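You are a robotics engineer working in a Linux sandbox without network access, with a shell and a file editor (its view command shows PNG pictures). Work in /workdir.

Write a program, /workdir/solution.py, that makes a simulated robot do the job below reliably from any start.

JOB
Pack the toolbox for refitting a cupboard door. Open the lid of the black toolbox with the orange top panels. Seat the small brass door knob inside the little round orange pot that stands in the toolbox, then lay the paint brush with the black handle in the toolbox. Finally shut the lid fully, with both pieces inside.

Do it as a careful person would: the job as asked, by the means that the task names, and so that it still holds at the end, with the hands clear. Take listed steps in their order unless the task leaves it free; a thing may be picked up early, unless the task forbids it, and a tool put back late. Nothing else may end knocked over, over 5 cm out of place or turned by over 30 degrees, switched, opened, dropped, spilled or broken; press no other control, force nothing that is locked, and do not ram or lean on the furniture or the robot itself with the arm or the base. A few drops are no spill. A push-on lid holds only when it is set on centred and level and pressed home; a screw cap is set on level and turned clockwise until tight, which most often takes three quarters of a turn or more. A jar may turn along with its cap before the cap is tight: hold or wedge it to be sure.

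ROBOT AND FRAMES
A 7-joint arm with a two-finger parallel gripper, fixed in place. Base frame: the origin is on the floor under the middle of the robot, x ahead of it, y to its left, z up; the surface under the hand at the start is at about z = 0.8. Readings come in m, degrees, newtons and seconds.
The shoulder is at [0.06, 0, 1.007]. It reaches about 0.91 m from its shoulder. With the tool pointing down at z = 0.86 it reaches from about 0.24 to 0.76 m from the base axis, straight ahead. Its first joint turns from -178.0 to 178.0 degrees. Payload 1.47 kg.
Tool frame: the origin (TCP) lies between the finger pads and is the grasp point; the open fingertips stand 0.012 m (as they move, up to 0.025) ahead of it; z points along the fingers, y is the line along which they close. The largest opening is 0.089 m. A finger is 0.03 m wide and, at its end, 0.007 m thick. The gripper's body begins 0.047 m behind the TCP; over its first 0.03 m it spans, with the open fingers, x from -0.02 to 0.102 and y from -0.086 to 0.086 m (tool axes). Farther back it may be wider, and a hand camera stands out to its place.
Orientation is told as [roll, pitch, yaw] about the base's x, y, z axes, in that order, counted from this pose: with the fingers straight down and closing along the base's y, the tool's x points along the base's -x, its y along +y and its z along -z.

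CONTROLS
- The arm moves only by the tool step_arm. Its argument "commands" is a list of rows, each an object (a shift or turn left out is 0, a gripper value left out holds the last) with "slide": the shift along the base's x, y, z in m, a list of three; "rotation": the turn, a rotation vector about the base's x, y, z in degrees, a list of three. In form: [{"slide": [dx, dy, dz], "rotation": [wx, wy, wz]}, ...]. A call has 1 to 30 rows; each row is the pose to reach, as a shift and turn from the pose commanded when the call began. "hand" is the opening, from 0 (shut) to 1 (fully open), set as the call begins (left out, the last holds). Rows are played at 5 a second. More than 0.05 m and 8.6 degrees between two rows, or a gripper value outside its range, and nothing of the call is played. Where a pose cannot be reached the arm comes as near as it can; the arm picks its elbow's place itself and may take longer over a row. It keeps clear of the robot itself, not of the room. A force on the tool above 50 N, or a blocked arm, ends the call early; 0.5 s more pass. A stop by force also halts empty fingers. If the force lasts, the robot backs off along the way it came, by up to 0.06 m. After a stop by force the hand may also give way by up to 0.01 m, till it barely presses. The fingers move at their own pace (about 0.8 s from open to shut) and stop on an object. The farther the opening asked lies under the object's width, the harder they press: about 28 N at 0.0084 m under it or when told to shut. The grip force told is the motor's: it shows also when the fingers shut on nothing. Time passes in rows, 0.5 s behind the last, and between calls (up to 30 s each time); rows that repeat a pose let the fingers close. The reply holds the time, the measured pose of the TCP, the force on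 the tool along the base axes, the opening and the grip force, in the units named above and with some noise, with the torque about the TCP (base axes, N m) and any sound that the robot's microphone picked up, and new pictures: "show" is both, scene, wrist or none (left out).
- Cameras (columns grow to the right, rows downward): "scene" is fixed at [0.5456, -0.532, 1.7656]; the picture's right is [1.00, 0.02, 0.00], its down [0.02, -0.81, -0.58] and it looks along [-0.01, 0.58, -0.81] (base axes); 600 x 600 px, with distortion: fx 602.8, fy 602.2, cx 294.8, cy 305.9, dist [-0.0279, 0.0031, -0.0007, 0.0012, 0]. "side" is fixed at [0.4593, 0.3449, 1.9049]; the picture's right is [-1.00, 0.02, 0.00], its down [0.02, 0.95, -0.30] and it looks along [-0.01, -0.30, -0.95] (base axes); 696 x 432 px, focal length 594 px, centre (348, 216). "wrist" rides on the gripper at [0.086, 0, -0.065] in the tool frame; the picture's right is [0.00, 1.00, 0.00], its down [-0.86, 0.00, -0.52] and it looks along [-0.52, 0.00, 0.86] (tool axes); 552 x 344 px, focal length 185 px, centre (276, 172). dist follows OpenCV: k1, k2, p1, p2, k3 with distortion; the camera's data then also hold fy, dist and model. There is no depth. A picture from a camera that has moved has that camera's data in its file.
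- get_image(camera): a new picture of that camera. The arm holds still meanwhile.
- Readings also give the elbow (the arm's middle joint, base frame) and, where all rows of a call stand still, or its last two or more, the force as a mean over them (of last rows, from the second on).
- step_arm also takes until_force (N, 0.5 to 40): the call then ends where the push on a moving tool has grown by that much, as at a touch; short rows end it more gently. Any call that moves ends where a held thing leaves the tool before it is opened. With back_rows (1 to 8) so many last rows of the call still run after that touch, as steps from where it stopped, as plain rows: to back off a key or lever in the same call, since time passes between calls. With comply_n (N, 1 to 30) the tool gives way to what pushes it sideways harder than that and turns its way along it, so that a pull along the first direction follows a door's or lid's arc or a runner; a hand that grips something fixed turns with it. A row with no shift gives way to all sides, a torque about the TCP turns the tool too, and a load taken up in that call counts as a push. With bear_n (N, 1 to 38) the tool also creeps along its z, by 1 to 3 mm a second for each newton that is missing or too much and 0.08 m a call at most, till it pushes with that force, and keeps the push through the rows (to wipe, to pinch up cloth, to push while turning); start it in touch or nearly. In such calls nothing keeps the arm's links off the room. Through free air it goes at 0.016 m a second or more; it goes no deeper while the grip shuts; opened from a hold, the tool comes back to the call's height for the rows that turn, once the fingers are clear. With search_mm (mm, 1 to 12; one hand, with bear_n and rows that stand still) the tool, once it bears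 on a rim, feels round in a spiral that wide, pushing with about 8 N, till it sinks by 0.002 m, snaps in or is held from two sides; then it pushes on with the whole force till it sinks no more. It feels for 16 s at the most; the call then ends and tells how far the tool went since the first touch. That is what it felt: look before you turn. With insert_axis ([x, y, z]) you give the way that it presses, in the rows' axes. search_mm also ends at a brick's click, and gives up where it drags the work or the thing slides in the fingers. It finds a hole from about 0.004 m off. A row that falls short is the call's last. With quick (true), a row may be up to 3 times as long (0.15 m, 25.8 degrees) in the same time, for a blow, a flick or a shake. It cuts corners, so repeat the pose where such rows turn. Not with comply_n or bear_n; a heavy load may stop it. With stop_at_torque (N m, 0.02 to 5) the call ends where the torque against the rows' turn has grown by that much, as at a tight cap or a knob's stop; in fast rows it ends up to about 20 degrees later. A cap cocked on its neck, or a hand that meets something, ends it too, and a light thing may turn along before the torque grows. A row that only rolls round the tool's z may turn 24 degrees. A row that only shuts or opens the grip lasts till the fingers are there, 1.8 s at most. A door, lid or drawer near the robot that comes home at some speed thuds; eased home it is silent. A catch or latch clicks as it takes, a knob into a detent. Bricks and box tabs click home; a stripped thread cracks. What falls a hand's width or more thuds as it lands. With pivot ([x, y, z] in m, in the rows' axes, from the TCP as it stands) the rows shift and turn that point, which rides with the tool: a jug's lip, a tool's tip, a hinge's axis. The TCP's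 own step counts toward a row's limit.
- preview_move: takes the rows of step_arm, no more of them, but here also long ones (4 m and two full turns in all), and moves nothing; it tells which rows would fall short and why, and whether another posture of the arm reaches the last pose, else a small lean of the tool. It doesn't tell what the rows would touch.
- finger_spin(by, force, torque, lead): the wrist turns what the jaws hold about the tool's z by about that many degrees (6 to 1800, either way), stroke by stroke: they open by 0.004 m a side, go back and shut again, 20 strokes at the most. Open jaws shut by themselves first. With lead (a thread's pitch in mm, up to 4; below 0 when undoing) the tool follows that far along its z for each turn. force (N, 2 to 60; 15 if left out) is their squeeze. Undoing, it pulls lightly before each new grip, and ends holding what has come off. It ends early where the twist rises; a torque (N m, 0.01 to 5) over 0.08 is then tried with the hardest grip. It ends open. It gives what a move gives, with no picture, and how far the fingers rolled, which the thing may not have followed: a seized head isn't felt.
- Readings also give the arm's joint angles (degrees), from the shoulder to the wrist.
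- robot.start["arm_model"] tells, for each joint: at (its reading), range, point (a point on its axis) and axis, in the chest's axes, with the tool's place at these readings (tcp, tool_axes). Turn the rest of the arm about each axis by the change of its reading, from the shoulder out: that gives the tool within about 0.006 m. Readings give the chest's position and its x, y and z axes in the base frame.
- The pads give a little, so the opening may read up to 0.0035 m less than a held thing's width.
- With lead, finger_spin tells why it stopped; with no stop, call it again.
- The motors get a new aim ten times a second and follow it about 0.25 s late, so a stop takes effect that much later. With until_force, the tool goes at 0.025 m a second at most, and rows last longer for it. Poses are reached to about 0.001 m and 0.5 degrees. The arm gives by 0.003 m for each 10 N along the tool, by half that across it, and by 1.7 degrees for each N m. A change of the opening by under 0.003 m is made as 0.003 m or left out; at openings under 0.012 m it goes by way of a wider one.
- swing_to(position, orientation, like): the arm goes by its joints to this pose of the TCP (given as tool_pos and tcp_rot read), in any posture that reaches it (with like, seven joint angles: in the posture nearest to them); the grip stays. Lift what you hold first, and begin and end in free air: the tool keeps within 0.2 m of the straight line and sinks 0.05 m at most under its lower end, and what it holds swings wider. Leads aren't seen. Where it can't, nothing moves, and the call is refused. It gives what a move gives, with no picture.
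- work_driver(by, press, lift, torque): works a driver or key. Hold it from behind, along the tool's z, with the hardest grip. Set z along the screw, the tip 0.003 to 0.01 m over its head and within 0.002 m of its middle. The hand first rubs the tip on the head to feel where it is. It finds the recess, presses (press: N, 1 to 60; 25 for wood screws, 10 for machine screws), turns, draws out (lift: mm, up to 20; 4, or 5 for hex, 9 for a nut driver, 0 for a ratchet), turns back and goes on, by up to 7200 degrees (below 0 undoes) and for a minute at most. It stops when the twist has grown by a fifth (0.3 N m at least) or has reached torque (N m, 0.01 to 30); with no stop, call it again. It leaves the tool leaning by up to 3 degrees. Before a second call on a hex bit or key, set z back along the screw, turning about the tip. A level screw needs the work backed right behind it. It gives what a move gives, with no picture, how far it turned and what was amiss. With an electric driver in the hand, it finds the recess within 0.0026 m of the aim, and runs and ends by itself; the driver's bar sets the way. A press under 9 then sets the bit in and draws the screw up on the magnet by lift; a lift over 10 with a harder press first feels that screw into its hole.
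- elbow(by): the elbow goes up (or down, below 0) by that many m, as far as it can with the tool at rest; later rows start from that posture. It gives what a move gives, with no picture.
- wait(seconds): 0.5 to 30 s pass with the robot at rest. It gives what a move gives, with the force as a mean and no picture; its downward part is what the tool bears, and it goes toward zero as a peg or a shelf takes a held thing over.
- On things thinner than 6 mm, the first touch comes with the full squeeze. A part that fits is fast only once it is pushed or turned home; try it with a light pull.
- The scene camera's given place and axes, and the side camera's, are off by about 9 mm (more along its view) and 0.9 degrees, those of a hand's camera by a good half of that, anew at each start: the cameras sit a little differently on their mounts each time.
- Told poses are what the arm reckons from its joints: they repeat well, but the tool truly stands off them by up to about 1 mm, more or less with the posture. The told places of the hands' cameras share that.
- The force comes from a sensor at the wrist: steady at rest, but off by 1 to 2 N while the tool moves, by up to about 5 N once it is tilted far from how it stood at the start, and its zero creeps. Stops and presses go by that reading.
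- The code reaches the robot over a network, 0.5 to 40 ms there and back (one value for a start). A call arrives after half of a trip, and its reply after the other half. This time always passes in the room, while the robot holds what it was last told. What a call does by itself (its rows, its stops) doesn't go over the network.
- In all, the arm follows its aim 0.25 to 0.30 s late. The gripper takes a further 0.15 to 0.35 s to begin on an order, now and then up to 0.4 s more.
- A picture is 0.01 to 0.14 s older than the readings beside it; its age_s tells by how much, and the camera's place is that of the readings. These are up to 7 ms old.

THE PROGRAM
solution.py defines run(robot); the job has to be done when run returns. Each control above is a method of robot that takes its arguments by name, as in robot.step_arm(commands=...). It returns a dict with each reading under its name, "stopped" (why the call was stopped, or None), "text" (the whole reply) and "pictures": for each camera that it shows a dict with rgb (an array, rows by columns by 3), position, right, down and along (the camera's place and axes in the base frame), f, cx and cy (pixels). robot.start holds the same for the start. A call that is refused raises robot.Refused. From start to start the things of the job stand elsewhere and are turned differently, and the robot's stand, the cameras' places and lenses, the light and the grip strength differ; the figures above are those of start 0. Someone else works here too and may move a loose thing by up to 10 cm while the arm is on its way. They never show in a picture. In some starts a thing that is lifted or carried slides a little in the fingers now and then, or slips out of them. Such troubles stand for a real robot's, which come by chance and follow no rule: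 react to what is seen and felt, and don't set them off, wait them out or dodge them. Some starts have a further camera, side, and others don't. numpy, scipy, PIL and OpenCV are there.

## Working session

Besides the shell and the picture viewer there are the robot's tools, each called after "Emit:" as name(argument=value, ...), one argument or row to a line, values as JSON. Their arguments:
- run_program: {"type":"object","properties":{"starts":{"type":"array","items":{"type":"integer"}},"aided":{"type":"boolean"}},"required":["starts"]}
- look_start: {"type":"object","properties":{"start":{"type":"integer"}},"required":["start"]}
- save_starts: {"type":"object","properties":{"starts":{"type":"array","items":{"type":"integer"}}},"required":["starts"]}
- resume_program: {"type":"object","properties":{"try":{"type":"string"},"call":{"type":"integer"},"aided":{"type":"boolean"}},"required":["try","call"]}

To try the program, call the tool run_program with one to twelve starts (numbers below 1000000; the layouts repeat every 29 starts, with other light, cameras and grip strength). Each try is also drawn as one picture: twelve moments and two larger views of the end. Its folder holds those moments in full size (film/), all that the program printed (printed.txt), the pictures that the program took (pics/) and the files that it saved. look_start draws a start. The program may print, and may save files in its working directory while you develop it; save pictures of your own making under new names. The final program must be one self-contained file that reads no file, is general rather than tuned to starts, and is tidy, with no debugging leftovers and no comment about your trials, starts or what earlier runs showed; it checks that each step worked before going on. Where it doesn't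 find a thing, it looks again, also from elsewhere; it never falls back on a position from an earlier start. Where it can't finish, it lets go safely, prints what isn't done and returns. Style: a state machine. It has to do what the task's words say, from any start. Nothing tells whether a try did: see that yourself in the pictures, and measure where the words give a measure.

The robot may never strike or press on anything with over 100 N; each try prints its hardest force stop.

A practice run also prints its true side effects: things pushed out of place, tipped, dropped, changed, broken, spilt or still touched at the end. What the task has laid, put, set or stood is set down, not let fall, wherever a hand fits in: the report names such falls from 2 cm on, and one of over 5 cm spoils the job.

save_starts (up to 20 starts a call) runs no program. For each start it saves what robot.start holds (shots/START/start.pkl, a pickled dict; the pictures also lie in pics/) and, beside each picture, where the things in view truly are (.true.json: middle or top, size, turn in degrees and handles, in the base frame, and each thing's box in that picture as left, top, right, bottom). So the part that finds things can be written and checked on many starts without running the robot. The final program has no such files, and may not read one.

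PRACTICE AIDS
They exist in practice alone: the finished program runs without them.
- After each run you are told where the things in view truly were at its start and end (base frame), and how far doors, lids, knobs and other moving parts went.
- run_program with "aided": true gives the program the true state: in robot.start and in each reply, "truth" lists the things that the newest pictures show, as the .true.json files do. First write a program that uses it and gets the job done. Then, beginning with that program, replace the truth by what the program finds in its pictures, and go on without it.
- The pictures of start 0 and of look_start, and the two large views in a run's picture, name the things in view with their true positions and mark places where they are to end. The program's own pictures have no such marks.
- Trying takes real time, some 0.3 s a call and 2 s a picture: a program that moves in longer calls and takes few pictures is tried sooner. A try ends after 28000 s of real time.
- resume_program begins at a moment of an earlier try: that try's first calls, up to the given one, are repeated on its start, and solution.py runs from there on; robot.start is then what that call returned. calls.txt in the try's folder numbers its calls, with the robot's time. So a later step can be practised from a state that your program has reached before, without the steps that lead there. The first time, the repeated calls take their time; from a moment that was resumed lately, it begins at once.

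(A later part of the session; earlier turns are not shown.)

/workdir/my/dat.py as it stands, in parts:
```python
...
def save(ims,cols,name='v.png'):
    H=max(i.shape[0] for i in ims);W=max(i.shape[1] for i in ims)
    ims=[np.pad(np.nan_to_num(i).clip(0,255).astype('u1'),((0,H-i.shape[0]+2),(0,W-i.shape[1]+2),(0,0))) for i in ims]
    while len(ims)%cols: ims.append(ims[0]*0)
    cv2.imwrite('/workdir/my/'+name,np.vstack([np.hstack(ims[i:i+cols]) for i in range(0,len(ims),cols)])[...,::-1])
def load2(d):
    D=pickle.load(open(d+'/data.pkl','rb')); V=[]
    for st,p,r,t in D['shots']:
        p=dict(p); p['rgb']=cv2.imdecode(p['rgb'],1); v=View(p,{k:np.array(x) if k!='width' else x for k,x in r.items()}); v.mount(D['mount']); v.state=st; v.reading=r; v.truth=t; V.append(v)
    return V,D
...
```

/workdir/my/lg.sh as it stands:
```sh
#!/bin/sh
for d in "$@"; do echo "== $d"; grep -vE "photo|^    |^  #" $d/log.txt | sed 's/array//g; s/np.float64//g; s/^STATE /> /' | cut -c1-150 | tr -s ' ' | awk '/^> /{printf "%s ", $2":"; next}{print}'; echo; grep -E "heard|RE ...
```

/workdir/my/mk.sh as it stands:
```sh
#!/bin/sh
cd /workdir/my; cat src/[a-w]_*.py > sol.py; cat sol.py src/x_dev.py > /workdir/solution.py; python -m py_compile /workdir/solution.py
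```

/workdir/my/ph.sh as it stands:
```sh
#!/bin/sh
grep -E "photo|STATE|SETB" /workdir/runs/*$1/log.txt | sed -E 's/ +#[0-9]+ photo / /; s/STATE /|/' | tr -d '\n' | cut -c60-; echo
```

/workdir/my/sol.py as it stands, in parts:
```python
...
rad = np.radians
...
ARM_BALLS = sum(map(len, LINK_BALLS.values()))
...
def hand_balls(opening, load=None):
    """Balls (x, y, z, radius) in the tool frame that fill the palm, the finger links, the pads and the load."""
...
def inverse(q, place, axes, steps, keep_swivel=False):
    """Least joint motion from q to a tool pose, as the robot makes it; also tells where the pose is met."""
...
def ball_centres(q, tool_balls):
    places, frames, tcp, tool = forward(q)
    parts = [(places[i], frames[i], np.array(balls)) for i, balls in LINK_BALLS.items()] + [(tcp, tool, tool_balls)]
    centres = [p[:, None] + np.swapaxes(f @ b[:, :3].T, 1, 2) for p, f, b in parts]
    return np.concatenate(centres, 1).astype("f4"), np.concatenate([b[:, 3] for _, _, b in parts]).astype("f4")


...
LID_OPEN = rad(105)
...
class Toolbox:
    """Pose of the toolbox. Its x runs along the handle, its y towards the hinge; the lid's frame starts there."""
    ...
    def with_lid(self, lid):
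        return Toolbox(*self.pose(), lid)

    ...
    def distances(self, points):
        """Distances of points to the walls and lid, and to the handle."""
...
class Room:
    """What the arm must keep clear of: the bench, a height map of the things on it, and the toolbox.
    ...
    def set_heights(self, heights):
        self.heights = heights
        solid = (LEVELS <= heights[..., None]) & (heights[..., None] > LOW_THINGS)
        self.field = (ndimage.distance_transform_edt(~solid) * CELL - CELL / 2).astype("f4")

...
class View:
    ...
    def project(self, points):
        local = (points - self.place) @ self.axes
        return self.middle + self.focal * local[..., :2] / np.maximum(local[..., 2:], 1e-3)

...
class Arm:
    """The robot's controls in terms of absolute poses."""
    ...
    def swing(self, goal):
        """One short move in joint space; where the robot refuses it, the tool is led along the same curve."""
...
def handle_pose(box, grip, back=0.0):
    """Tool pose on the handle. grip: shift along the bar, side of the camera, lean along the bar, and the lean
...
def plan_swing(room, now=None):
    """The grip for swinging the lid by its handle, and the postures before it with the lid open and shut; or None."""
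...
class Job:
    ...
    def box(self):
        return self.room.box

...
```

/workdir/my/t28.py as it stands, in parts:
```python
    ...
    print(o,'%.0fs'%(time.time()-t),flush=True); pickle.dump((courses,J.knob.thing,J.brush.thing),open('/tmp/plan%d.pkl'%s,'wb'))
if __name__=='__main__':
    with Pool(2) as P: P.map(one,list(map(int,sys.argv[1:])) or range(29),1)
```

Emit:
run_program(
  starts=[90,91,93,94,97,101,44,45],
  aided=true,
)

```text
start 90: the program ran to its end; ended at 376 s after 211 calls; force stops 0; side effects: none; picture: runs/024_start90/film.png
truly, at the start (base frame, m): toolbox lid middle [0.456, -0.179, 0.935], turned to -0.0 degrees (shut 0.0, open 105.0); cupboard knob middle [0.441, -0.715, 0.817], turned 102.0 degrees; back box middle [0.58, -0.163, 0.828], turned -80.0 degrees; paint brush middle [0.698, -0.427, 0.808], turned 47.0 degrees; toolbox middle [0.456, -0.179, 0.857], turned 10.0 degrees
truly, at the end (base frame, m): toolbox lid middle [0.456, -0.179, 0.935], turned to -0.0 degrees (shut 0.0, open 105.0); cupboard knob middle [0.441, -0.715, 0.817], turned 102.0 degrees; back box middle [0.58, -0.163, 0.828], turned -80.0 degrees; paint brush middle [0.698, -0.427, 0.808], turned 47.0 degrees; toolbox middle [0.456, -0.179, 0.857], turned 10.0 degrees; paint brush middle [0.658, -0.373, 0.808], turned 42.0 degrees
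truly, parts that move: toolbox lid turns from 0 (shut) to 105 (open) degrees: -0 at the start, -0 to 105 on the way, -0 at the end; ultrasonic bath start button slides from 0 (shut) to 4 (open) mm: -0 at the start, -0 to -0 on the way, -0 at the end; fuse tester switch turns from 0 (shut) to 56 (open) degrees: -0 at the start, -0 to -0 on the way, -0 at the end
fetch: no clear route for the arm
fetch: no clear route for the arm
fetch: no clear route for the arm
fetch: no clear route for the arm
fetch: no clear route for the arm
fetch: no clear route for the arm
fetch: no clear route for the arm
fetch: no clear route for the arm
fetch: no clear route for the arm
fetch: no clear route for the arm
fetch: no clear route for the arm
fetch: no clear route for the arm
fetch: no clear route for the arm
fetch: no clear route for the arm
fetch: no clear route for the arm
fetch: no clear route for the arm
fetch: no clear route for the arm
fetch: no clear route for the arm
Not done: the knob is not packed, the brush is not packed.
670 s real, 376 sim

start 91: the program ran to its end; ended at 224 s after 141 calls; force stops 0; side effects: none; picture: runs/024_start91/film.png
truly, at the start (base frame, m): toolbox lid middle [0.823, -0.092, 0.935], turned to -0.0 degrees (shut 0.0, open 105.0); cupboard knob middle [0.372, 0.298, 0.817], turned -173.0 degrees; paint brush middle [0.455, -0.041, 0.808], turned -88.0 degrees; toolbox middle [0.823, -0.092, 0.857], turned 164.0 degrees; stirring stick middle [0.304, 0.117, 0.803], turned -109.0 degrees; stirring stick middle [0.34, 0.105, 0.803], turned -109.0 degrees; stirring stick middle [0.268, 0.129, 0.803], turned -107.0 degrees; paper sheet middle [0.315, 0.075, 0.8], its own corners [[0.387, 0.192, 0.8], [0.201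, 0.153, 0.8], [0.242, -0.043, 0.8], [0.428, -0.003, 0.801]], 100% lying open
truly, at the end (base frame, m): toolbox lid middle [0.824, -0.091, 0.935], turned to -0.0 degrees (shut 0.0, open 105.0); cupboard knob middle [0.711, -0.044, 0.827], turned -127.0 degrees; paint brush middle [0.86, -0.05, 0.814], turned -9.0 degrees; toolbox middle [0.824, -0.092, 0.857], turned 164.0 degrees; paint brush middle [0.52, -0.051, 0.808], turned -93.0 degrees; ultrasonic bath start button middle [0.77, 0.313, 0.881], slid to -0.0 (shut 0.0, open 0.004); paper strip middle [0.493, -0.03, 0.8], its own corners [[0.561, 0.14, 0.8], [0.426, 0.14, 0.8], [0.425, -0.2, 0.8], [0.56, -0.2, 0.8]], 100% lying open
truly, parts that move: toolbox lid turns from 0 (shut) to 105 (open) degrees: -0 at the start, -0 to 105 on the way, -0 at the end; ultrasonic bath start button slides from 0 (shut) to 4 (open) mm: -0 at the start, -0 to -0 on the way, -0 at the end; fuse tester switch turns from 0 (shut) to 56 (open) degrees: -0 at the start, -0 to -0 on the way, -0 at the end
fetch: the fingers did not get hold of the knob
The toolbox is packed and shut.
426 s real, 224 sim

start 93: the program ran to its end; ended at 454 s after 282 calls; force stops 0; side effects: none; picture: runs/024_start93/film.png
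truly, at the start (base frame, m): toolbox lid middle [0.357, -0.359, 0.935], turned to -0.0 degrees (shut 0.0, open 105.0); cupboard knob middle [0.799, -0.218, 0.817], turned -53.0 degrees; paint brush middle [0.649, -0.085, 0.808], turned -49.0 degrees; toolbox middle [0.357, -0.359, 0.857], turned -64.0 degrees
truly, at the end (base frame, m): toolbox lid middle [0.354, -0.36, 0.935], turned to -0.0 degrees (shut 0.0, open 105.0); cupboard knob middle [0.795, -0.579, 0.815], turned -122.0 degrees; paint brush middle [0.384, -0.32, 0.814], turned -62.0 degrees; toolbox middle [0.354, -0.36, 0.857], turned -63.0 degrees
truly, parts that move: toolbox lid turns from 0 (shut) to 105 (open) degrees: -0 at the start, -0 to 105 on the way, -0 at the end; ultrasonic bath start button slides from 0 (shut) to 4 (open) mm: -0 at the start, -0 to -0 on the way, -0 at the end; fuse tester switch turns from 0 (shut) to 56 (open) degrees: -0 at the start, -0 to -0 on the way, -0 at the end
fetch: the knob slipped out of the fingers
stow: the arm was stopped on its way: the held thing left the tool; the commanded pose is now the measured one
fetch: the fingers did not get hold of the knob
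fetch: the knob is not where it was
fetch: the fingers did not get hold of the knob
fetch: the fingers did not get hold of the knob
fetch: the fingers did not get hold of the knob
fetch: the fingers did not get hold of the knob
Not done: the knob is not packed.
764 s real, 454 sim

start 94: the program ran to its end; ended at 291 s after 173 calls; force stops 0; side effects: none; picture: runs/024_start94/film.png
truly, at the start (base frame, m): toolbox lid middle [0.376, -0.323, 0.935], turned to -0.0 degrees (shut 0.0, open 105.0); cupboard knob middle [0.814, -0.298, 0.817], turned 127.0 degrees; paint brush middle [0.604, -0.045, 0.808], turned 137.0 degrees; toolbox middle [0.377, -0.323, 0.857], turned -98.0 degrees; paint brush middle [0.55, -0.085, 0.808], turned 132.0 degrees; paper strip middle [0.585, -0.08, 0.8], its own corners [[0.657, -0.248, 0.8], [0.752, -0.153, 0.8], [0.512, 0.088, 0.8], [0.417, -0.007, 0.8]], 100% lying open
truly, at the end (base frame, m): toolbox lid middle [0.371, -0.344, 0.935], turned to -0.0 degrees (shut 0.0, open 105.0); cupboard knob middle [0.345, -0.465, 0.827], turned 1.0 degrees; paint brush middle [0.329, -0.302, 0.814], turned 91.0 degrees; toolbox middle [0.372, -0.344, 0.857], turned -100.0 degrees; paint brush middle [0.55, -0.085, 0.808], turned 132.0 degrees; ultrasonic bath start button middle [0.631, -0.518, 0.881], slid to -0.0 (shut 0.0, open 0.004); paper strip middle [0.585, -0.08, 0.8], its own corners [[0.657, -0.248, 0.8], [0.752, -0.153, 0.8], [0.512, 0.088, 0.8], [0.417, -0.007, 0.8]], 100% lying open
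truly, parts that move: toolbox lid turns from 0 (shut) to 105 (open) degrees: -0 at the start, -0 to 105 on the way, -0 at the end; ultrasonic bath start button slides from 0 (shut) to 4 (open) mm: -0 at the start, -0 to -0 on the way, -0 at the end; fuse tester switch turns from 0 (shut) to 56 (open) degrees: -0 at the start, -0 to -0 on the way, -0 at the end
fetch: the knob slipped out of the fingers
The toolbox is packed and shut.
527 s real, 291 sim

start 97: the program ran to its end; ended at 430 s after 228 calls; force stops 0; side effects: none; picture: runs/024_start97/film.png
truly, at the start (base frame, m): toolbox lid middle [0.43, 0.33, 0.935], turned to -0.0 degrees (shut 0.0, open 105.0); cupboard knob middle [0.863, -0.028, 0.817], turned -139.0 degrees; paint brush middle [0.805, 0.308, 0.808], turned 94.0 degrees; toolbox middle [0.43, 0.33, 0.857], turned 78.0 degrees; ultrasonic bath plug middle [0.292, -0.12, 0.93], turned 90.0 degrees; ultrasonic bath start button middle [0.48, 0.037, 0.881], slid to -0.0 (shut 0.0, open 0.004); ultrasonic bath middle [0.47, -0.045, 0.855], turned 90.0 degrees
truly, at the end (base frame, m): toolbox lid middle [0.433, 0.33, 0.935], turned to -0.0 degrees (shut 0.0, open 105.0); cupboard knob middle [0.46, 0.446, 0.827], turned 157.0 degrees; paint brush middle [0.474, 0.296, 0.814], turned -94.0 degrees; toolbox middle [0.433, 0.33, 0.857], turned 78.0 degrees; ultrasonic bath start button middle [0.48, 0.037, 0.881], slid to -0.0 (shut 0.0, open 0.004)
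truly, parts that move: toolbox lid turns from 0 (shut) to 105 (open) degrees: -0 at the start, -0 to 105 on the way, -0 at the end; ultrasonic bath start button slides from 0 (shut) to 4 (open) mm: -0 at the start, -0 to -0 on the way, -0 at the end; fuse tester switch turns from 0 (shut) to 56 (open) degrees: -0 at the start, -0 to -0 on the way, -0 at the end; hot air station switch turns from 0 (shut) to 56 (open) degrees: -0 at the start, -0 to -0 on the way, -0 at the end; hot air station heat dial turns from 0 (shut) to 180 (open) degrees: 0 at the start, 0 to 0 on the way, 0 at the end; tag printer print button slides from 0 (shut) to 4 (open) mm: -0 at the start, -0 to -0 on the way, -0 at the end; tag printer lid turns from 0 (shut) to 100 (open) degrees: -0 at the start, -0 to -0 on the way, -0 at the end
fetch: the knob slipped out of the fingers
fetch: the knob slipped out of the fingers
The toolbox is packed and shut.
797 s real, 430 sim

start 101: the program ran to its end; ended at 481 s after 370 calls; force stops 0; side effects: back box tipped; toolbox was pushed out of place; toolbox was dropped, not set down; picture: runs/024_start101/film.png
truly, at the start (base frame, m): toolbox lid middle [0.6, -0.021, 0.935], turned to -0.0 degrees (shut 0.0, open 105.0); cupboard knob middle [0.62, -0.629, 0.817], turned 161.0 degrees; back box middle [0.725, -0.017, 0.828], turned -86.0 degrees; paint brush middle [0.839, -0.286, 0.808], turned 47.0 degrees; toolbox middle [0.6, -0.021, 0.857], turned 4.0 degrees
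truly, at the end (base frame, m): toolbox lid middle [0.302, 0.547, 0.135], turned to -0.0 degrees (shut 0.0, open 105.0); cupboard knob middle [0.62, -0.629, 0.817], turned 161.0 degrees; paint brush middle [0.839, -0.286, 0.808], turned 47.0 degrees; toolbox middle [0.303, 0.548, 0.057], turned -28.0 degrees; ultrasonic bath start button middle [0.366, -0.313, 0.881], slid to -0.0 (shut 0.0, open 0.004); ultrasonic bath middle [0.301, -0.364, 0.855], turned 45.0 degrees; ultrasonic bath plug middle [0.122, -0.291, 0.93], turned 45.0 degrees; ultrasonic bath cord middle [0.166, -0.319, 0.827]; paint brush middle [0.8, -0.232, 0.808], turned 42.0 degrees; paper strip middle [0.804, -0.266, 0.8], its own corners [[0.636, -0.338, 0.8], [0.731, -0.434, 0.8], [0.972, -0.194, 0.8], [0.877, -0.098, 0.8]], 100% lying open
truly, parts that move: toolbox lid turns from 0 (shut) to 105 (open) degrees: -0 at the start, -0 to 105 on the way, -0 at the end; ultrasonic bath start button slides from 0 (shut) to 4 (open) mm: -0 at the start, -0 to -0 on the way, -0 at the end; fuse tester switch turns from 0 (shut) to 56 (open) degrees: -0 at the start, -0 to -0 on the way, -0 at the end; hot air station switch turns from 0 (shut) to 56 (open) degrees: -0 at the start, -0 to -0 on the way, -0 at the end; hot air station heat dial turns from 0 (shut) to 180 (open) degrees: 0 at the start, 0 to 0 on the way, 0 at the end
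locate_box: the toolbox does not show where it was
locate_box: the toolbox does not show where it was
locate_box: the toolbox does not show where it was
the pot was not found
shut_lid: the handle is not where it was
locate_box: the toolbox does not show where it was
the pot was not found
shut_lid: the handle is not where it was
locate_box: the toolbox does not show where it was
the pot was not found
shut_lid: the handle is not where it was
locate_box: the toolbox does not show where it was
the pot was not found
shut_lid: the handle is not where it was
locate_box: the toolbox does not show where it was
the pot was not found
shut_lid: the handle is not where it was
locate_box: the toolbox does not show where it was
the pot was not found
shut_lid: the handle is not where it was
locate_box: the toolbox does not show where it was
the pot was not found
shut_lid: the handle is not where it was
locate_box: the toolbox does not show where it was
the pot was not found
shut_lid: the fingers missed the handle
locate_box: the toolbox does not show where it was
the pot was not found
Not done: the knob is not packed, the brush is not packed, the lid is not shut.
730 s real, 481 sim

start 44: the program ran to its end; ended at 234 s after 144 calls; force stops 0; side effects: none; picture: runs/024_start44/film.png
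truly, at the start (base frame, m): toolbox lid middle [0.364, -0.314, 0.935], turned to -0.0 degrees (shut 0.0, open 105.0); cupboard knob middle [0.787, -0.238, 0.817], turned -3.0 degrees; paint brush middle [0.569, -0.08, 0.808], turned 137.0 degrees; toolbox middle [0.364, -0.315, 0.857], turned 162.0 degrees
truly, at the end (base frame, m): toolbox lid middle [0.364, -0.315, 0.935], turned to -0.0 degrees (shut 0.0, open 105.0); cupboard knob middle [0.244, -0.281, 0.827], turned -158.0 degrees; paint brush middle [0.426, -0.284, 0.814], turned -11.0 degrees; toolbox middle [0.364, -0.315, 0.857], turned 162.0 degrees
truly, parts that move: toolbox lid turns from 0 (shut) to 105 (open) degrees: -0 at the start, -0 to 105 on the way, -0 at the end; ultrasonic bath start button slides from 0 (shut) to 4 (open) mm: -0 at the start, -0 to -0 on the way, -0 at the end
fetch: the knob slipped out of the fingers
The toolbox is packed and shut.
440 s real, 234 sim

start 45: the program ran to its end; ended at 395 s after 255 calls; force stops 0; side effects: none; picture: runs/024_start45/film.png
truly, at the start (base frame, m): toolbox lid middle [0.323, -0.391, 0.935], turned to -0.0 degrees (shut 0.0, open 105.0); cupboard knob middle [0.887, -0.214, 0.817], turned -165.0 degrees; back box middle [0.328, -0.516, 0.828], turned -175.0 degrees; paint brush middle [0.569, -0.08, 0.808], turned 137.0 degrees; toolbox middle [0.323, -0.391, 0.857], turned -85.0 degrees
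truly, at the end (base frame, m): toolbox lid middle [0.322, -0.391, 0.935], turned to -0.0 degrees (shut 0.0, open 105.0); cupboard knob middle [0.838, -0.148, 0.819], turned -150.0 degrees; back box middle [0.328, -0.516, 0.828], turned -176.0 degrees; paint brush middle [0.37, -0.362, 0.814], turned 87.0 degrees; toolbox middle [0.323, -0.391, 0.857], turned -86.0 degrees; ultrasonic bath start button middle [0.596, -0.554, 0.881], slid to -0.0 (shut 0.0, open 0.004); paint brush middle [0.515, -0.12, 0.808], turned 132.0 degrees
truly, parts that move: toolbox lid turns from 0 (shut) to 105 (open) degrees: -0 at the start, -0 to 105 on the way, -0 at the end; ultrasonic bath start button slides from 0 (shut) to 4 (open) mm: -0 at the start, -0 to -0 on the way, -0 at the end; fuse tester switch turns from 0 (shut) to 56 (open) degrees: -0 at the start, -0 to -0 on the way, -0 at the end
fetch: the knob slipped out of the fingers
fetch: the fingers did not get hold of the knob
the knob was not found
Not done: the knob is not packed.
658 s real, 395 sim
```

```bash
cd /workdir/my; cut -c1-200 /workdir/runs/024_start101/log.txt | sed -n '22,70p'; sed -n 45,75p /workdir/runs/024_start101/calls.txt | tr '\n' ';'
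```

```text
  #47 photo 20
STATE prepare
direct the knob 0.7463126784774361
direct the brush 1.2663779400078365
STATE open_lid
grip [ 0.  0. 15.  0.  0.]
  #48 t60 step_arm 1 {'hand': 0.303} [ 0.549 -0.061  1.142] w0.0264 F [ 0.1 -0.6  0. ] 
  #50 photo 21
  #51 t64 step_arm 2 {'until_force': 10} [ 0.599 -0.051  0.99 ] w0.0264 F [-0.7  0.  -0.2] 
  #52 t65 step_arm 1 {'hand': 0.124} [ 0.599 -0.05   0.99 ] w0.0156 F [ 0.   0.1 -0.7] 
  #53 t78 step_arm 20 {'until_force': 22} [0.578 0.197 1.042] w0.0156 F [  4.2  -3.3 -11. ] stopped in row 20: the arm was blocked; the commanded pose is now the measured one
  #54 t79 step_arm 1 {'hand': 0.303} [0.578 0.199 1.044] w0.0272 F [ 0.2 -0.4 -0.1] 
  #55 t80 step_arm 2 {} [0.574 0.212 1.043] w0.0289 F [ 0.8 -1.9 -7.2] stopped in row 2: the arm was blocked (forearm on something outside); the commanded pose is now the measured one
  #56 photo 22
STATE inspect
  #58 t84 swing_to 0 {} [0.579 0.051 1.284] w0.0272 F [ 0.4  0.6 -0.4]  heard: thud, thud, thud, thud
  #61 t90 step_arm 1 {'hand': 1.0} [ 0.568 -0.004  1.02 ] w0.0888 F [0.1 0.3 0.1] 
  #62 photo 23
  #65 photo 24
  #67 photo 25
  #71 photo 26
STATE locate_box
  #77 photo 27
  #79 photo 28
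located None
  #83 photo 29
  #85 photo 30
located None
SETBACK locate_box the toolbox does not show where it was
STATE recover
STATE inspect
  #87 photo 31
  #89 photo 32
  #91 photo 33
  #95 photo 34
STATE locate_box
  #101 photo 35
  #103 photo 36
located None
  #107 photo 37
  #109 photo 38
located None
SETBACK locate_box the toolbox does not show where it was
STATE recover
STATE inspect
  #111 photo 39
  #113 photo 40
  #115 photo 41
  #119 photo 42
45 40.5 s get_image;46 42.7 s swing_to;47 42.7 s get_image;48 60.3 s step_arm;49 61.9 s swing_to;50 61.9 s get_image;51 63.9 s step_arm;52 65.1 s step_arm;53 77.6 s step_arm;54 79.2 s step_arm;55 80.2 s step_arm;56 80.2 s get_image;57 82.1 s swing_to;58 84.0 s swing_to;59 86.7 s swing_to;60 88.5 s swing_to;61 90.3 s step_arm;62 90.3 s get_image;63 92.2 s swing_to;64 94.1 s swing_to;65 94.1 s get_image;66 95.8 s swing_to;67 95.8 s get_image;68 98.0 s swing_to;69 100.1 s swing_to;70 102.2 s swing_to;71 102.2 s get_image;72 103.9 s swing_to;73 105.5 s swing_to;74 107.4 s swing_to;75 108.5 s swing_to;
```

View /workdir/runs/024_start101/film.png

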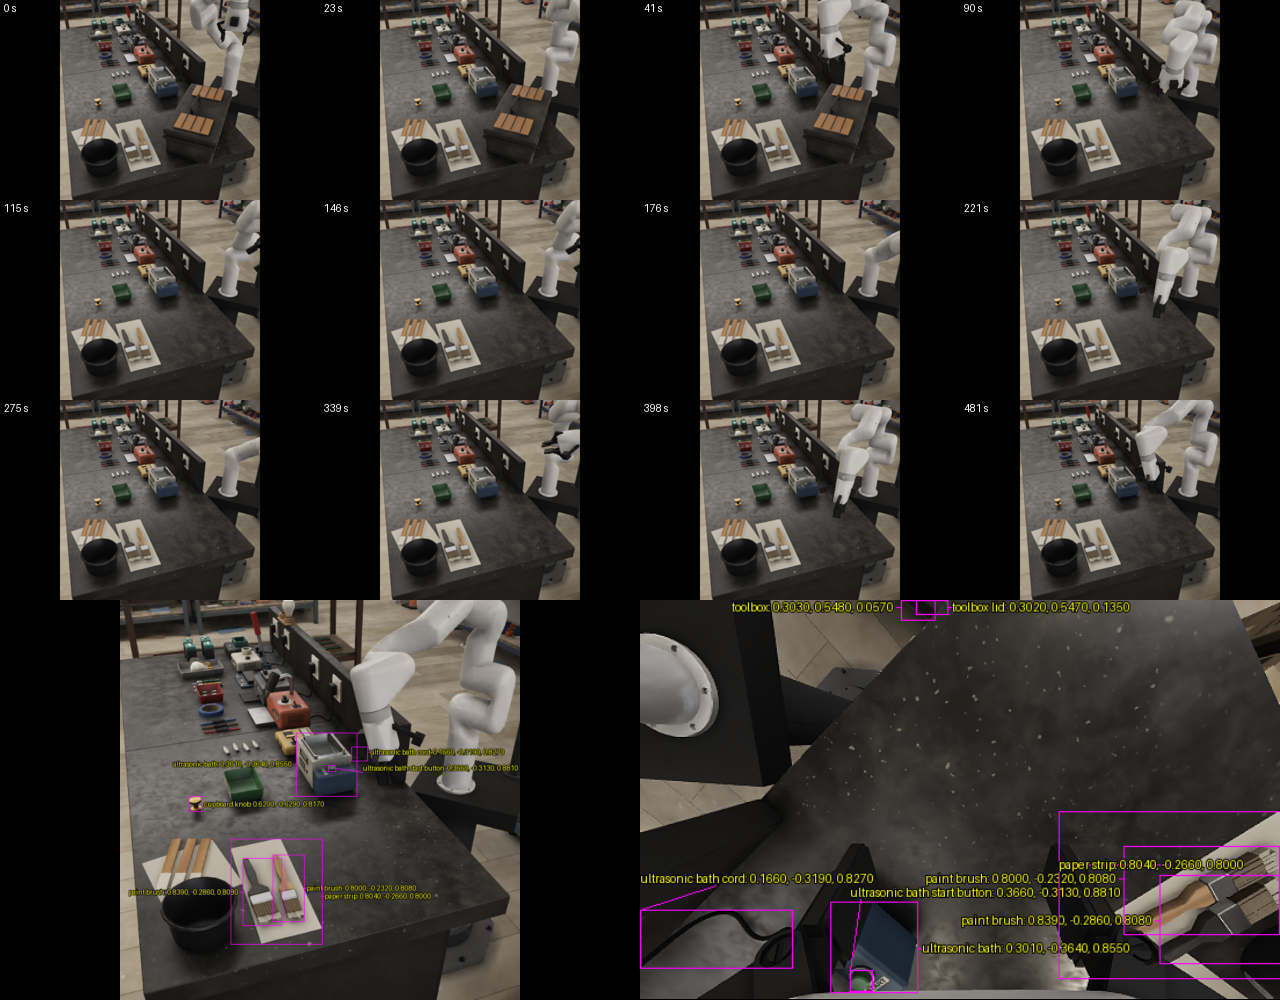

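```bash
cd /workdir/my; cat > t51.py <<'E'
from lay import *
V,D=load2('/workdir/runs/024_start101'); box=Toolbox(*D['home'],LID_OPEN); print(D['home'])
room=Room(); room.set_heights(D['heights']); room.box=box.with_lid(0.0)
q0=rad(V[21].reading['joint angles']); q1=rad(V[22].reading['joint angles']); print(np.degrees(q0),np.degrees(q1))
g,a,b=plan_swing(room,rad(V[20].reading['joint angles'])); print(g,np.degrees(a).round(),np.degrees(b).round())
q=q0[None].copy()
for lid in np.linspace(0,LID_OPEN,22):
    p,ax=handle_pose(box.with_lid(lid),g); q,met=inverse(q,p[None],ax[None],5)
    c,r=ball_centres(q,hand_balls(.016)); d=box.with_lid(lid).distances(c)[0][0]-r
    print(round(np.degrees(lid)),np.degrees(q[0]).round(),met,d[:ARM_BALLS].min().round(3),d[:ARM_BALLS].argmin())
c,r=ball_centres(q1[None],hand_balls(.016)); print((box.distances(c)[0][0]-r)[:ARM_BALLS])
save([V[21].rgb,V[22].rgb],2)
E
python t51.py
```

```text
[ 0.6007 -0.0201  0.0772]
[-14.2  -0.3   7.7 112.5   3.4  53.3 -12.4] [ 37.2  46.1  17.7  81.5 -91.4 128.2  33.4]
[0.     0.     0.2618 0.     0.    ] [ 50.  50.   1.  78. -83. 123.  32.] [  3.  -1.  -9. 113.   3.  53. -13.]
0 [-14.   3.   8. 115.   3.  48. -12.] [ True] 0.143 21
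5 [-12.   1.   9. 115.  -4.  49.  -7.] [ True] 0.143 21
10 [-11.   0.  10. 114. -11.  50.  -1.] [ True] 0.143 21
15 [ -9.  -0.  11. 113. -18.  52.   5.] [ True] 0.143 21
20 [ -8.  -0.  13. 112. -24.  55.  10.] [ True] 0.143 21
25 [ -6.  -0.  15. 111. -30.  58.  14.] [ True] 0.143 21
30 [ -4.   1.  16. 110. -36.  62.  19.] [ True] 0.143 21
35 [ -2.   2.  18. 108. -41.  66.  22.] [ True] 0.143 21
40 [ -0.   3.  20. 106. -46.  71.  26.] [ True] 0.143 21
45 [  2.   5.  22. 105. -51.  76.  29.] [ True] 0.143 21
50 [  5.   8.  23. 103. -55.  81.  31.] [ True] 0.143 21
55 [  7.  11.  24. 101. -60.  87.  33.] [ True] 0.143 21
60 [ 10.  14.  25.  99. -64.  92.  35.] [ True] 0.143 21
65 [ 13.  17.  25.  97. -68.  98.  36.] [ True] 0.138 6
70 [ 17.  21.  26.  95. -71. 103.  37.] [ True] 0.115 6
75 [ 20.  24.  25.  94. -75. 107.  37.] [ True] 0.094 6
80 [ 23.  28.  24.  92. -78. 112.  37.] [ True] 0.073 6
85 [ 26.  32.  23.  90. -82. 116.  37.] [ True] 0.054 6
90 [ 29.  35.  22.  88. -85. 120.  36.] [ True] 0.037 6
95 [ 31.  39.  21.  87. -88. 123.  35.] [ True] 0.021 6
100 [ 34.  43.  19.  85. -91. 126.  34.] [ True] 0.007 6
105 [ 36.  47.  17.  83. -94. 129.  33.] [ True] -0.007 6
[0.2598 0.2065 0.1635 0.1386 0.0844 0.0317 0.0014 0.023  0.064  0.0812 0.1065 0.134  0.1725 0.2022 0.2217 0.2122 0.2063 0.2206 0.2325 0.1871 0.1891 0.1521]
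```

View /workdir/my/v.png

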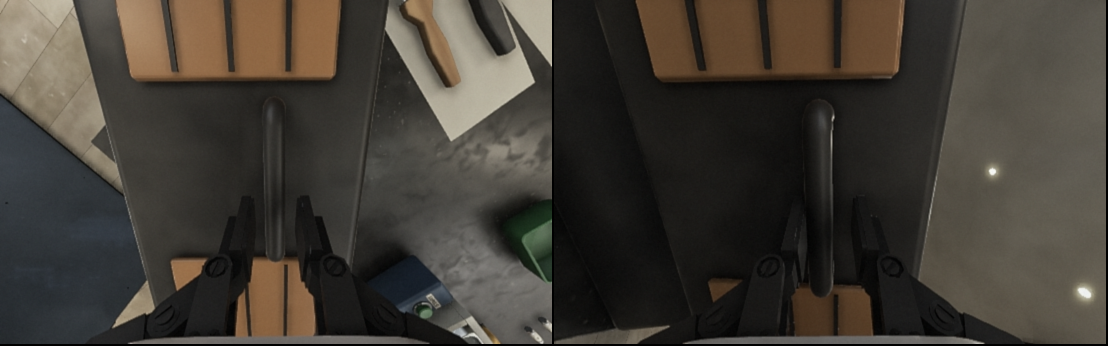

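```bash
cd /workdir/my; cp sol.py /workdir/solution.py; cat >> /workdir/solution.py <<'E'

def log(*a): pass
def run(robot):
    np.set_printoptions(precision=1,suppress=True,linewidth=200)
    arm=Arm(robot,Room()); print(np.degrees(arm.q))
    for g in ([3,-1,-9,113,3,53,-13],[3,-1,-9,113,3,53,-13],[20,-1,-26,113,3,53,-13],[3,-10,-9,105,3,53,-13],[3,-1,-9,113,3,53,-13],[30,-5,-36,110,3,53,-13],[0,10,-6,120,3,53,-13],[30,10,-36,120,3,53,-13],[30,25,-36,110,3,53,-13],[0,25,0,110,3,53,-13],[0,25,30,110,3,53,-13]):
        arm.swing(rad(g)); print(g,np.degrees(arm.q)-g)
    print(arm.reading['text'][:400])
E
```

```text
(no output)
```

Emit:
resume_program(
  try="024_start101",
  call=48,
  aided=true,
)

```text
start 101: the program crashed; ended at 71 s after 7 calls; force stops 1, the hardest at 204 N; side effects: toolbox lid is still touched; picture: runs/025_start101/film.png
truly, at the start (base frame, m): toolbox lid middle [0.6, -0.021, 0.935], turned to -0.0 degrees (shut 0.0, open 105.0); cupboard knob middle [0.62, -0.629, 0.817], turned 161.0 degrees; back box middle [0.725, -0.017, 0.828], turned -86.0 degrees; paint brush middle [0.839, -0.286, 0.808], turned 47.0 degrees; toolbox middle [0.6, -0.021, 0.857], turned 4.0 degrees
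truly, at the end (base frame, m): toolbox lid middle [0.6, -0.021, 0.935], turned to -0.0 degrees (shut 0.0, open 105.0); cupboard knob middle [0.62, -0.629, 0.817], turned 161.0 degrees; back box middle [0.725, -0.017, 0.828], turned -86.0 degrees; paint brush middle [0.839, -0.286, 0.808], turned 47.0 degrees; toolbox middle [0.6, -0.021, 0.857], turned 4.0 degrees; paint brush middle [0.8, -0.232, 0.808], turned 42.0 degrees; ultrasonic bath start button middle [0.366, -0.313, 0.881], slid to -0.0 (shut 0.0, open 0.004); paper strip middle [0.804, -0.266, 0.8], its own corners [[0.636, -0.338, 0.8], [0.731, -0.434, 0.8], [0.972, -0.194, 0.8], [0.877, -0.098, 0.8]], 100% lying open; ultrasonic bath middle [0.301, -0.364, 0.855], turned 45.0 degrees
truly, parts that move: toolbox lid turns from 0 (shut) to 105 (open) degrees: -0 at the start, -0 to -0 on the way, -0 at the end; ultrasonic bath start button slides from 0 (shut) to 4 (open) mm: -0 at the start, -0 to -0 on the way, -0 at the end; fuse tester switch turns from 0 (shut) to 56 (open) degrees: -0 at the start, -0 to -0 on the way, -0 at the end; hot air station switch turns from 0 (shut) to 56 (open) degrees: -0 at the start, -0 to -0 on the way, -0 at the end; hot air station heat dial turns from 0 (shut) to 180 (open) degrees: 0 at the start, 0 to 0 on the way, 0 at the end
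[-16.8  -4.4   3.6  96.7  13.1  78.4 -54.3]
[3, -1, -9, 113, 3, 53, -13] [-17.1   0.1  17.   -0.2   0.2   0.1  -0.3]
[3, -1, -9, 113, 3, 53, -13] [-17.1   0.   17.   -0.1   0.2   0.1  -0.4]
[20, -1, -26, 113, 3, 53, -13] [-34.1   0.   34.   -0.1   0.2   0.1  -0.4]
[3, -10, -9, 105, 3, 53, -13] [-0.7  0.2  0.6 -0.1  0.2  0.1 -0.2]
[3, -1, -9, 113, 3, 53, -13] [-0.8 -0.2  0.8  0.3 -0.1 -0.4  0.1]
[30, -5, -36, 110, 3, 53, -13] [-1.   0.4  0.9 -0.5  0.3  0.4 -0.2]
Traceback (most recent call last):
  File "solution.py", line 2004, in run
    arm.swing(rad(g)); print(g,np.degrees(arm.q)-g)
    ~~~~~~~~~^^^^^^^^
  File "solution.py", line 612, in swing
    raise Setback("the arm was stopped on its way: %s" % self.stopped)
<run_path>.Setback: the arm was stopped on its way: the force on the tool passed its limit at 204 N (the readings are from after the stop); the commanded pose is now the measured one
```

```bash
cd /workdir/my; ./mk.sh; cut -c1-200 /workdir/runs/024_start90/log.txt | sed -n '23,56p'; ./lg.sh /workdir/runs/024_start93 /workdir/runs/024_start45 | cut -c1-170
```

```text
STATE prepare
direct the knob 2.62730066090798
direct the brush 1.230004874406205
STATE open_lid
grip [  0.   0. -15.   0.   0.]
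  #48 t62 step_arm 1 {'hand': 0.303} [ 0.501 -0.135  1.142] w0.0269 F [-0.2  0.3  0. ] 
  #51 photo 21
  #52 t68 step_arm 2 {'until_force': 10} [ 0.463 -0.208  0.99 ] w0.0269 F [-0.3  0.1  0.3] 
  #53 t70 step_arm 1 {'hand': 0.124} [ 0.463 -0.208  0.989] w0.0156 F [ 1.2 -2.   0.1] 
  #54 t82 step_arm 20 {'until_force': 22} [0.422 0.04  1.037] w0.0160 F [ 0.9 -1.8 -2.5] 
  #55 t83 step_arm 1 {'hand': 0.303} [0.422 0.04  1.038] w0.0264 F [0.1 0.1 0.1] 
  #56 t84 step_arm 2 {} [0.425 0.074 1.028] w0.0264 F [0.2 0.  0. ] 
  #57 photo 22
STATE inspect
  #63 t93 step_arm 1 {'hand': 1.0} [ 0.424 -0.171  1.019] w0.0887 F [-0.3  0.2  0. ] 
  #64 photo 23
  #67 photo 24
pot [ 0.124 -0.004  0.806] True share 1.7746777e-18 brush False
STATE fetch
  #70 photo 25
search the knob [ 0.438 -0.717  0.8  ] (array([ 0.439, -0.715,  0.8  ]), None)
SETBACK fetch no clear route for the arm
STATE recover
STATE inspect
  #73 photo 26
  #75 photo 27
pot [ 0.127 -0.005  0.806] True share 2.5699606e-18 brush False
STATE fetch
  #77 photo 28
search the knob [ 0.439 -0.715  0.8  ] (array([ 0.439, -0.714,  0.8  ]), None)
SETBACK fetch no clear route for the arm
STATE recover
STATE inspect
  #80 photo 29
== /workdir/runs/024_start93
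survey: prepare: direct the knob 0.7852133286053297
direct the brush 0.19960661199506774
open_lid: grip [ 0. 0. 30. 0. 20.]
inspect: pot [ 0.125 -0.006 0.806] True share 3.91712e-18 brush False
fetch: search the knob [ 0.798 -0.219 0.8 ] (([ 0.798, -0.222, 0.8 ]), None)
pick the knob [ 0.792 -0.212 0.842] pitch/roll [42. 0.] cost 1.0 [-0.001 0.001 0. ]
HOOK drop
SETBACK fetch the knob slipped out of the fingers
recover: inspect: pot [ 0.124 -0.006 0.806] True share 3.7192863e-19 brush False
fetch: search the knob [ 0.779 -0.19 0.8 ] (([ 0.751, -0.173, 0.8 ]), (2.5132741228718345))
pick the knob [ 0.741 -0.161 0.835] pitch/roll [-30. -12.] cost 1.0 [-0. 0. 0.]
stow: park: park the knob [ 0.722 -0.241 0.834] 2.374218726079812
short of place [ 0. -0.001 -0.001]
fetch: search the knob [ 0.724 -0.26 0.8 ] (([ 0.724, -0.266, 0.8 ]), None)
pick the knob [ 0.724 -0.255 0.842] pitch/roll [42. 0.] cost 1.0 [0. 0. 0.]
stow: SETBACK stow the arm was stopped on its way: the held thing left the tool; the commanded pose is now the measured one
recover: inspect: pot [ 0.125 -0.006 0.806] True share 3.0839529e-18 brush False
fetch: search the knob [ 0.663 -0.365 0.8 ] None
search the knob [ 0.652 -0.332 0.8 ] None
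search the knob [ 0.652 -0.524 0.8 ] None
search the knob [ 0.844 -0.332 0.8 ] None
search the knob [ 0.46 -0.332 0.8 ] None
search the knob [ 0.652 -0.14 0.8 ] (([ 0.69 , -0.147, 0.8 ]), None)
pick the knob [ 0.69 -0.144 0.846] pitch/roll [10. 0.] cost 0.3 [ 0.002 -0.003 0. ]
SETBACK fetch the fingers did not get hold of the knob
recover: inspect: pot [ 0.124 -0.007 0.806] True share 2.4373306e-19 brush False
fetch: search the knob [ 0.69 -0.147 0.8 ] None
search the knob [ 0.652 -0.14 0.8 ] (([ 0.692, -0.145, 0.8 ]), None)
pick the knob [ 0.692 -0.145 0.842] pitch/roll [0. 0.] cost 0.3 None
SETBACK fetch the knob is not where it was
recover: inspect: pot [ 0.125 -0.006 0.806] True share 1.6062254e-19 brush False
fetch: search the knob [ 0.692 -0.145 0.8 ] (([ 0.693, -0.145, 0.8 ]), None)
pick the knob [ 0.693 -0.145 0.842] pitch/roll [0. 0.] cost 0.3 [0.005 0.007 0. ]
SETBACK fetch the fingers did not get hold of the knob
recover: inspect: pot [ 0.126 -0.007 0.806] True share 2.9462292e-18 brush False
fetch: search the knob [ 0.693 -0.145 0.8 ] (([ 0.702, -0.14 , 0.8 ]), None)
pick the knob [ 0.702 -0.14 0.842] pitch/roll [0. 0.] cost 0.3 [-0.002 0.006 0. ]
SETBACK fetch the fingers did not get hold of the knob
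recover: inspect: pot [ 0.124 -0.008 0.806] True share 1.3380063e-19 brush False
fetch: search the knob [ 0.702 -0.14 0.8 ] (([ 0.694, -0.146, 0.8 ]), None)
pick the knob [ 0.694 -0.146 0.842] pitch/roll [0. 0.] cost 0.3 None
SETBACK fetch the fingers did not get hold of the knob
recover: inspect: pot [ 0.125 -0.007 0.806] True share 6.4249016e-19 brush False
fetch: search the knob [ 0.694 -0.146 0.8 ] (([ 0.693, -0.145, 0.8 ]), None)
pick the knob [ 0.693 -0.145 0.842] pitch/roll [0. 0.] cost 0.3 [0.01 0.004 0. ]
SETBACK fetch the fingers did not get hold of the knob
recover: inspect: pot [ 0.125 -0.007 0.806] True share 1.4042526e-18 brush False
fetch: fetch: search the brush [ 0.651 -0.087 0.8 ] (([ 0.647, -0.084, 0.8 ]), None)
pick the brush [ 0.629 -0.064 0.83 ] pitch/roll [-20. 0.] cost 0.7 0 [0. 0. 0.]
stow: stow None the brush [-0.025 0.044 0. ] [-19.382 -14. ] cost 0.5
short of place [-0. -0. 0.001]
inspect: pot [ 0.126 -0.003 0.806] True share 1.1167604e-18 brush True
shut_lid: grip [ 0. 180. -30. 0. 20.]
locate_box: located (([-0.003, -0.001, 0.004]), (-0.2833559833528699))
finish: 
  #74 t112 step_arm 1 {'hand': 0.506} [ 0.779 -0.19   0.928] w0.0448 F [0.1 0.5 0.4]  heard: thud
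  #110 t182 swing_to 0 {} [ 0.663 -0.365  1.258] w0.0000 F [-0.6 -2.2  3.3] the held thing left the tool; the commanded pose is now the measured one heard: thud
SETBACK stow the arm was stopped on its way: the held thing left the tool; the commanded pose is now the measured one
== /workdir/runs/024_start45
survey: prepare: direct the knob 0.8510324335970959
direct the brush 0.1446565430222833
open_lid: grip [ 0. 0. 42. 0. 0.]
inspect: pot [ 0.127 -0.006 0.806] True share 3.7676278e-18 brush False
fetch: search the knob [ 0.885 -0.216 0.8 ] (([ 0.886, -0.214, 0.8 ]), None)
pick the knob [ 0.876 -0.208 0.842] pitch/roll [42. 0.] cost 0.9 [ 0.002 -0.003 0. ]
HOOK drop
SETBACK fetch the knob slipped out of the fingers
recover: inspect: pot [ 0.127 -0.007 0.806] True share 2.5881203e-18 brush False
fetch: search the knob [ 0.854 -0.195 0.8 ] None
search the knob [ 0.844 -0.14 0.8 ] None
search the knob [ 0.844 -0.332 0.8 ] (([ 0.823, -0.161, 0.8 ]), None)
search the knob [ 0.823 -0.161 0.8 ] None
search the knob [ 0.652 -0.14 0.8 ] (([ 0.834, -0.152, 0.8 ]), None)
search the knob [ 0.834 -0.152 0.8 ] None
search the knob [ 0.652 -0.332 0.8 ] None
search the knob [0.844 0.052 0.8 ] None
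search the knob [0.652 0.052 0.8 ] None
search the knob [ 0.844 -0.524 0.8 ] None
search the knob [ 0.652 -0.524 0.8 ] None
search the knob [ 0.46 -0.14 0.8 ] (([ 0.509, -0.113, 0.8 ]), None)
pick the knob [ 0.507 -0.111 0.846] pitch/roll [10. 0.] cost 0.2 [ 0.003 -0.005 0. ]
SETBACK fetch the fingers did not get hold of the knob
recover: inspect: pot [ 0.125 -0.004 0.806] True share 4.9677666e-19 brush False
fetch: search the knob [ 0.509 -0.113 0.8 ] None
search the knob [ 0.46 -0.14 0.8 ] None
search the knob [ 0.652 -0.14 0.8 ] (([ 0.837, -0.145, 0.8 ]), None)
search the knob [ 0.837 -0.145 0.8 ] None
search the knob [0.46 0.052 0.8 ] None
search the knob [0.652 0.052 0.8 ] None
search the knob [ 0.46 -0.332 0.8 ] None
search the knob [ 0.268 -0.14 0.8 ] None
search the knob [ 0.652 -0.332 0.8 ] None
search the knob [ 0.268 -0.332 0.8 ] None
search the knob [ 0.844 -0.14 0.8 ] None
search the knob [0.46 0.244 0.8 ] None
search the knob [0.844 0.052 0.8 ] None
search the knob [0.652 0.244 0.8 ] None
search the knob [ 0.844 -0.332 0.8 ] (([ 0.822, -0.161, 0.8 ]), None)
search the knob [ 0.822 -0.161 0.8 ] None
search the knob [ 0.46 -0.524 0.8 ] None
search the knob [0.268 0.244 0.8 ] None
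search the knob [ 0.652 -0.524 0.8 ] None
search the knob [ 0.268 -0.524 0.8 ] None
search the knob [ 0.076 -0.332 0.8 ] None
search the knob [0.844 0.244 0.8 ] None
search the knob [ 0.844 -0.524 0.8 ] None
search the knob [0.46 0.436 0.8 ] None
search the knob [0.652 0.436 0.8 ] None
search the knob [ 0.076 -0.524 0.8 ] None
search the knob [ 0.46 -0.716 0.8 ] None
fetch: search the brush [ 0.569 -0.08 0.8 ] (([ 0.569, -0.081, 0.8 ]), None)
pick the brush [ 0.592 -0.103 0.828] pitch/roll [10. 0.] cost 0.7 1 [0. 0. 0.]
stow: stow None the brush [-0.025 0.048 3.019] [ 9.7 -14. ] cost 0.7
short of place [ 0. -0. 0.001]
inspect: pot [ 0.125 -0.004 0.806] True share 6.7845473e-19 brush True
shut_lid: grip [ 0. 0. 42. 0. 0.]
locate_box: located (([-0. , -0. , -0.001]), (0.2500720525772553))
finish: 
  #241 swing_to REFUSED it found no way there; nothing moved
```

```bash
cd /workdir/my; ./ph.sh 024_start45; ./ph.sh 024_start93; cat > t52.py <<'E'
from dat import *
def crops(run,idx,pt=None,R=45):
    V,D=load2('/workdir/runs/'+run); out=[]
    for i in idx:
        v=V[i]; T=[t for t in v.truth or [] if 'knob' in t['name']]
        p=np.array(pt if pt is not None else T[0]['centre'] if T else [0,0,0])
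        u=v.project(p).astype(int).clip([0,0],[551,343]); im=np.pad(v.rgb,((R,R),(R,R),(0,0)))[u[1]:u[1]+2*R,u[0]:u[0]+2*R]
        im=cv2.resize(im,None,fx=3,fy=3,interpolation=cv2.INTER_CUBIC).clip(0,255).astype('u1').copy(); cv2.putText(im,str(i),(3,20),0,.7,(0,255,0),2); out.append(im)
    return out
if __name__=='__main__':
    save(crops('024_start45',[29,30,31,32,33,34])+crops('024_start45',[40,41],[.509,-.113,.82])+crops('024_start93',[40,41,45,46],[.692,-.145,.82])+crops('024_start93',[35,36,37,38,39,40],[.795,-.579,.815]),6)
E
python t52.py
```

```text
0|prepare|open_lid 21 22|inspect 23 24|fetch 25 26SETBACK fetch the knob slipped out of the fingers|recover|inspect 27 28|fetch 29 30 31 32 33 34 35 36 37 38 39 40 41SETBACK fetch the fingers did not get hold of the knob|recover|inspect 42 43|fetch 44 45 46 47 48 49 50 51 52 53 54 55 56 57 58 59 60 61 62 63 64 65 66 67 68 69 70|fetch 71 72|stow|inspect 73 74|shut_lid 75|locate_box 76 77|finish

0|prepare|open_lid 21 22|inspect 23 24|fetch 25 26SETBACK fetch the knob slipped out of the fingers|recover|inspect 27 28|fetch 29 30|stow|park|fetch 31 32|stowSETBACK stow the arm was stopped on its way: the held thing left the tool; the commanded pose is now the measured one|recover|inspect 33 34|fetch 35 36 37 38 39 40 41SETBACK fetch the fingers did not get hold of the knob|recover|inspect 42 43|fetch 44 45 46SETBACK fetch the knob is not where it was|recover|inspect 47 48|fetch 49 50SETBACK fetch the fingers did not get hold of the knob|recover|inspect 51 52|fetch 53 54SETBACK fetch the fingers did not get hold of the knob|recover|inspect 55 56|fetch 57 58SETBACK fetch the fingers did not get hold of the knob|recover|inspect 59 60|fetch 61 62SETBACK fetch the fingers did not get hold of the knob|recover|inspect 63 64|fetch|fetch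 65 66|stow|inspect 67 68|shut_lid 69|locate_box 70 71|finish
```

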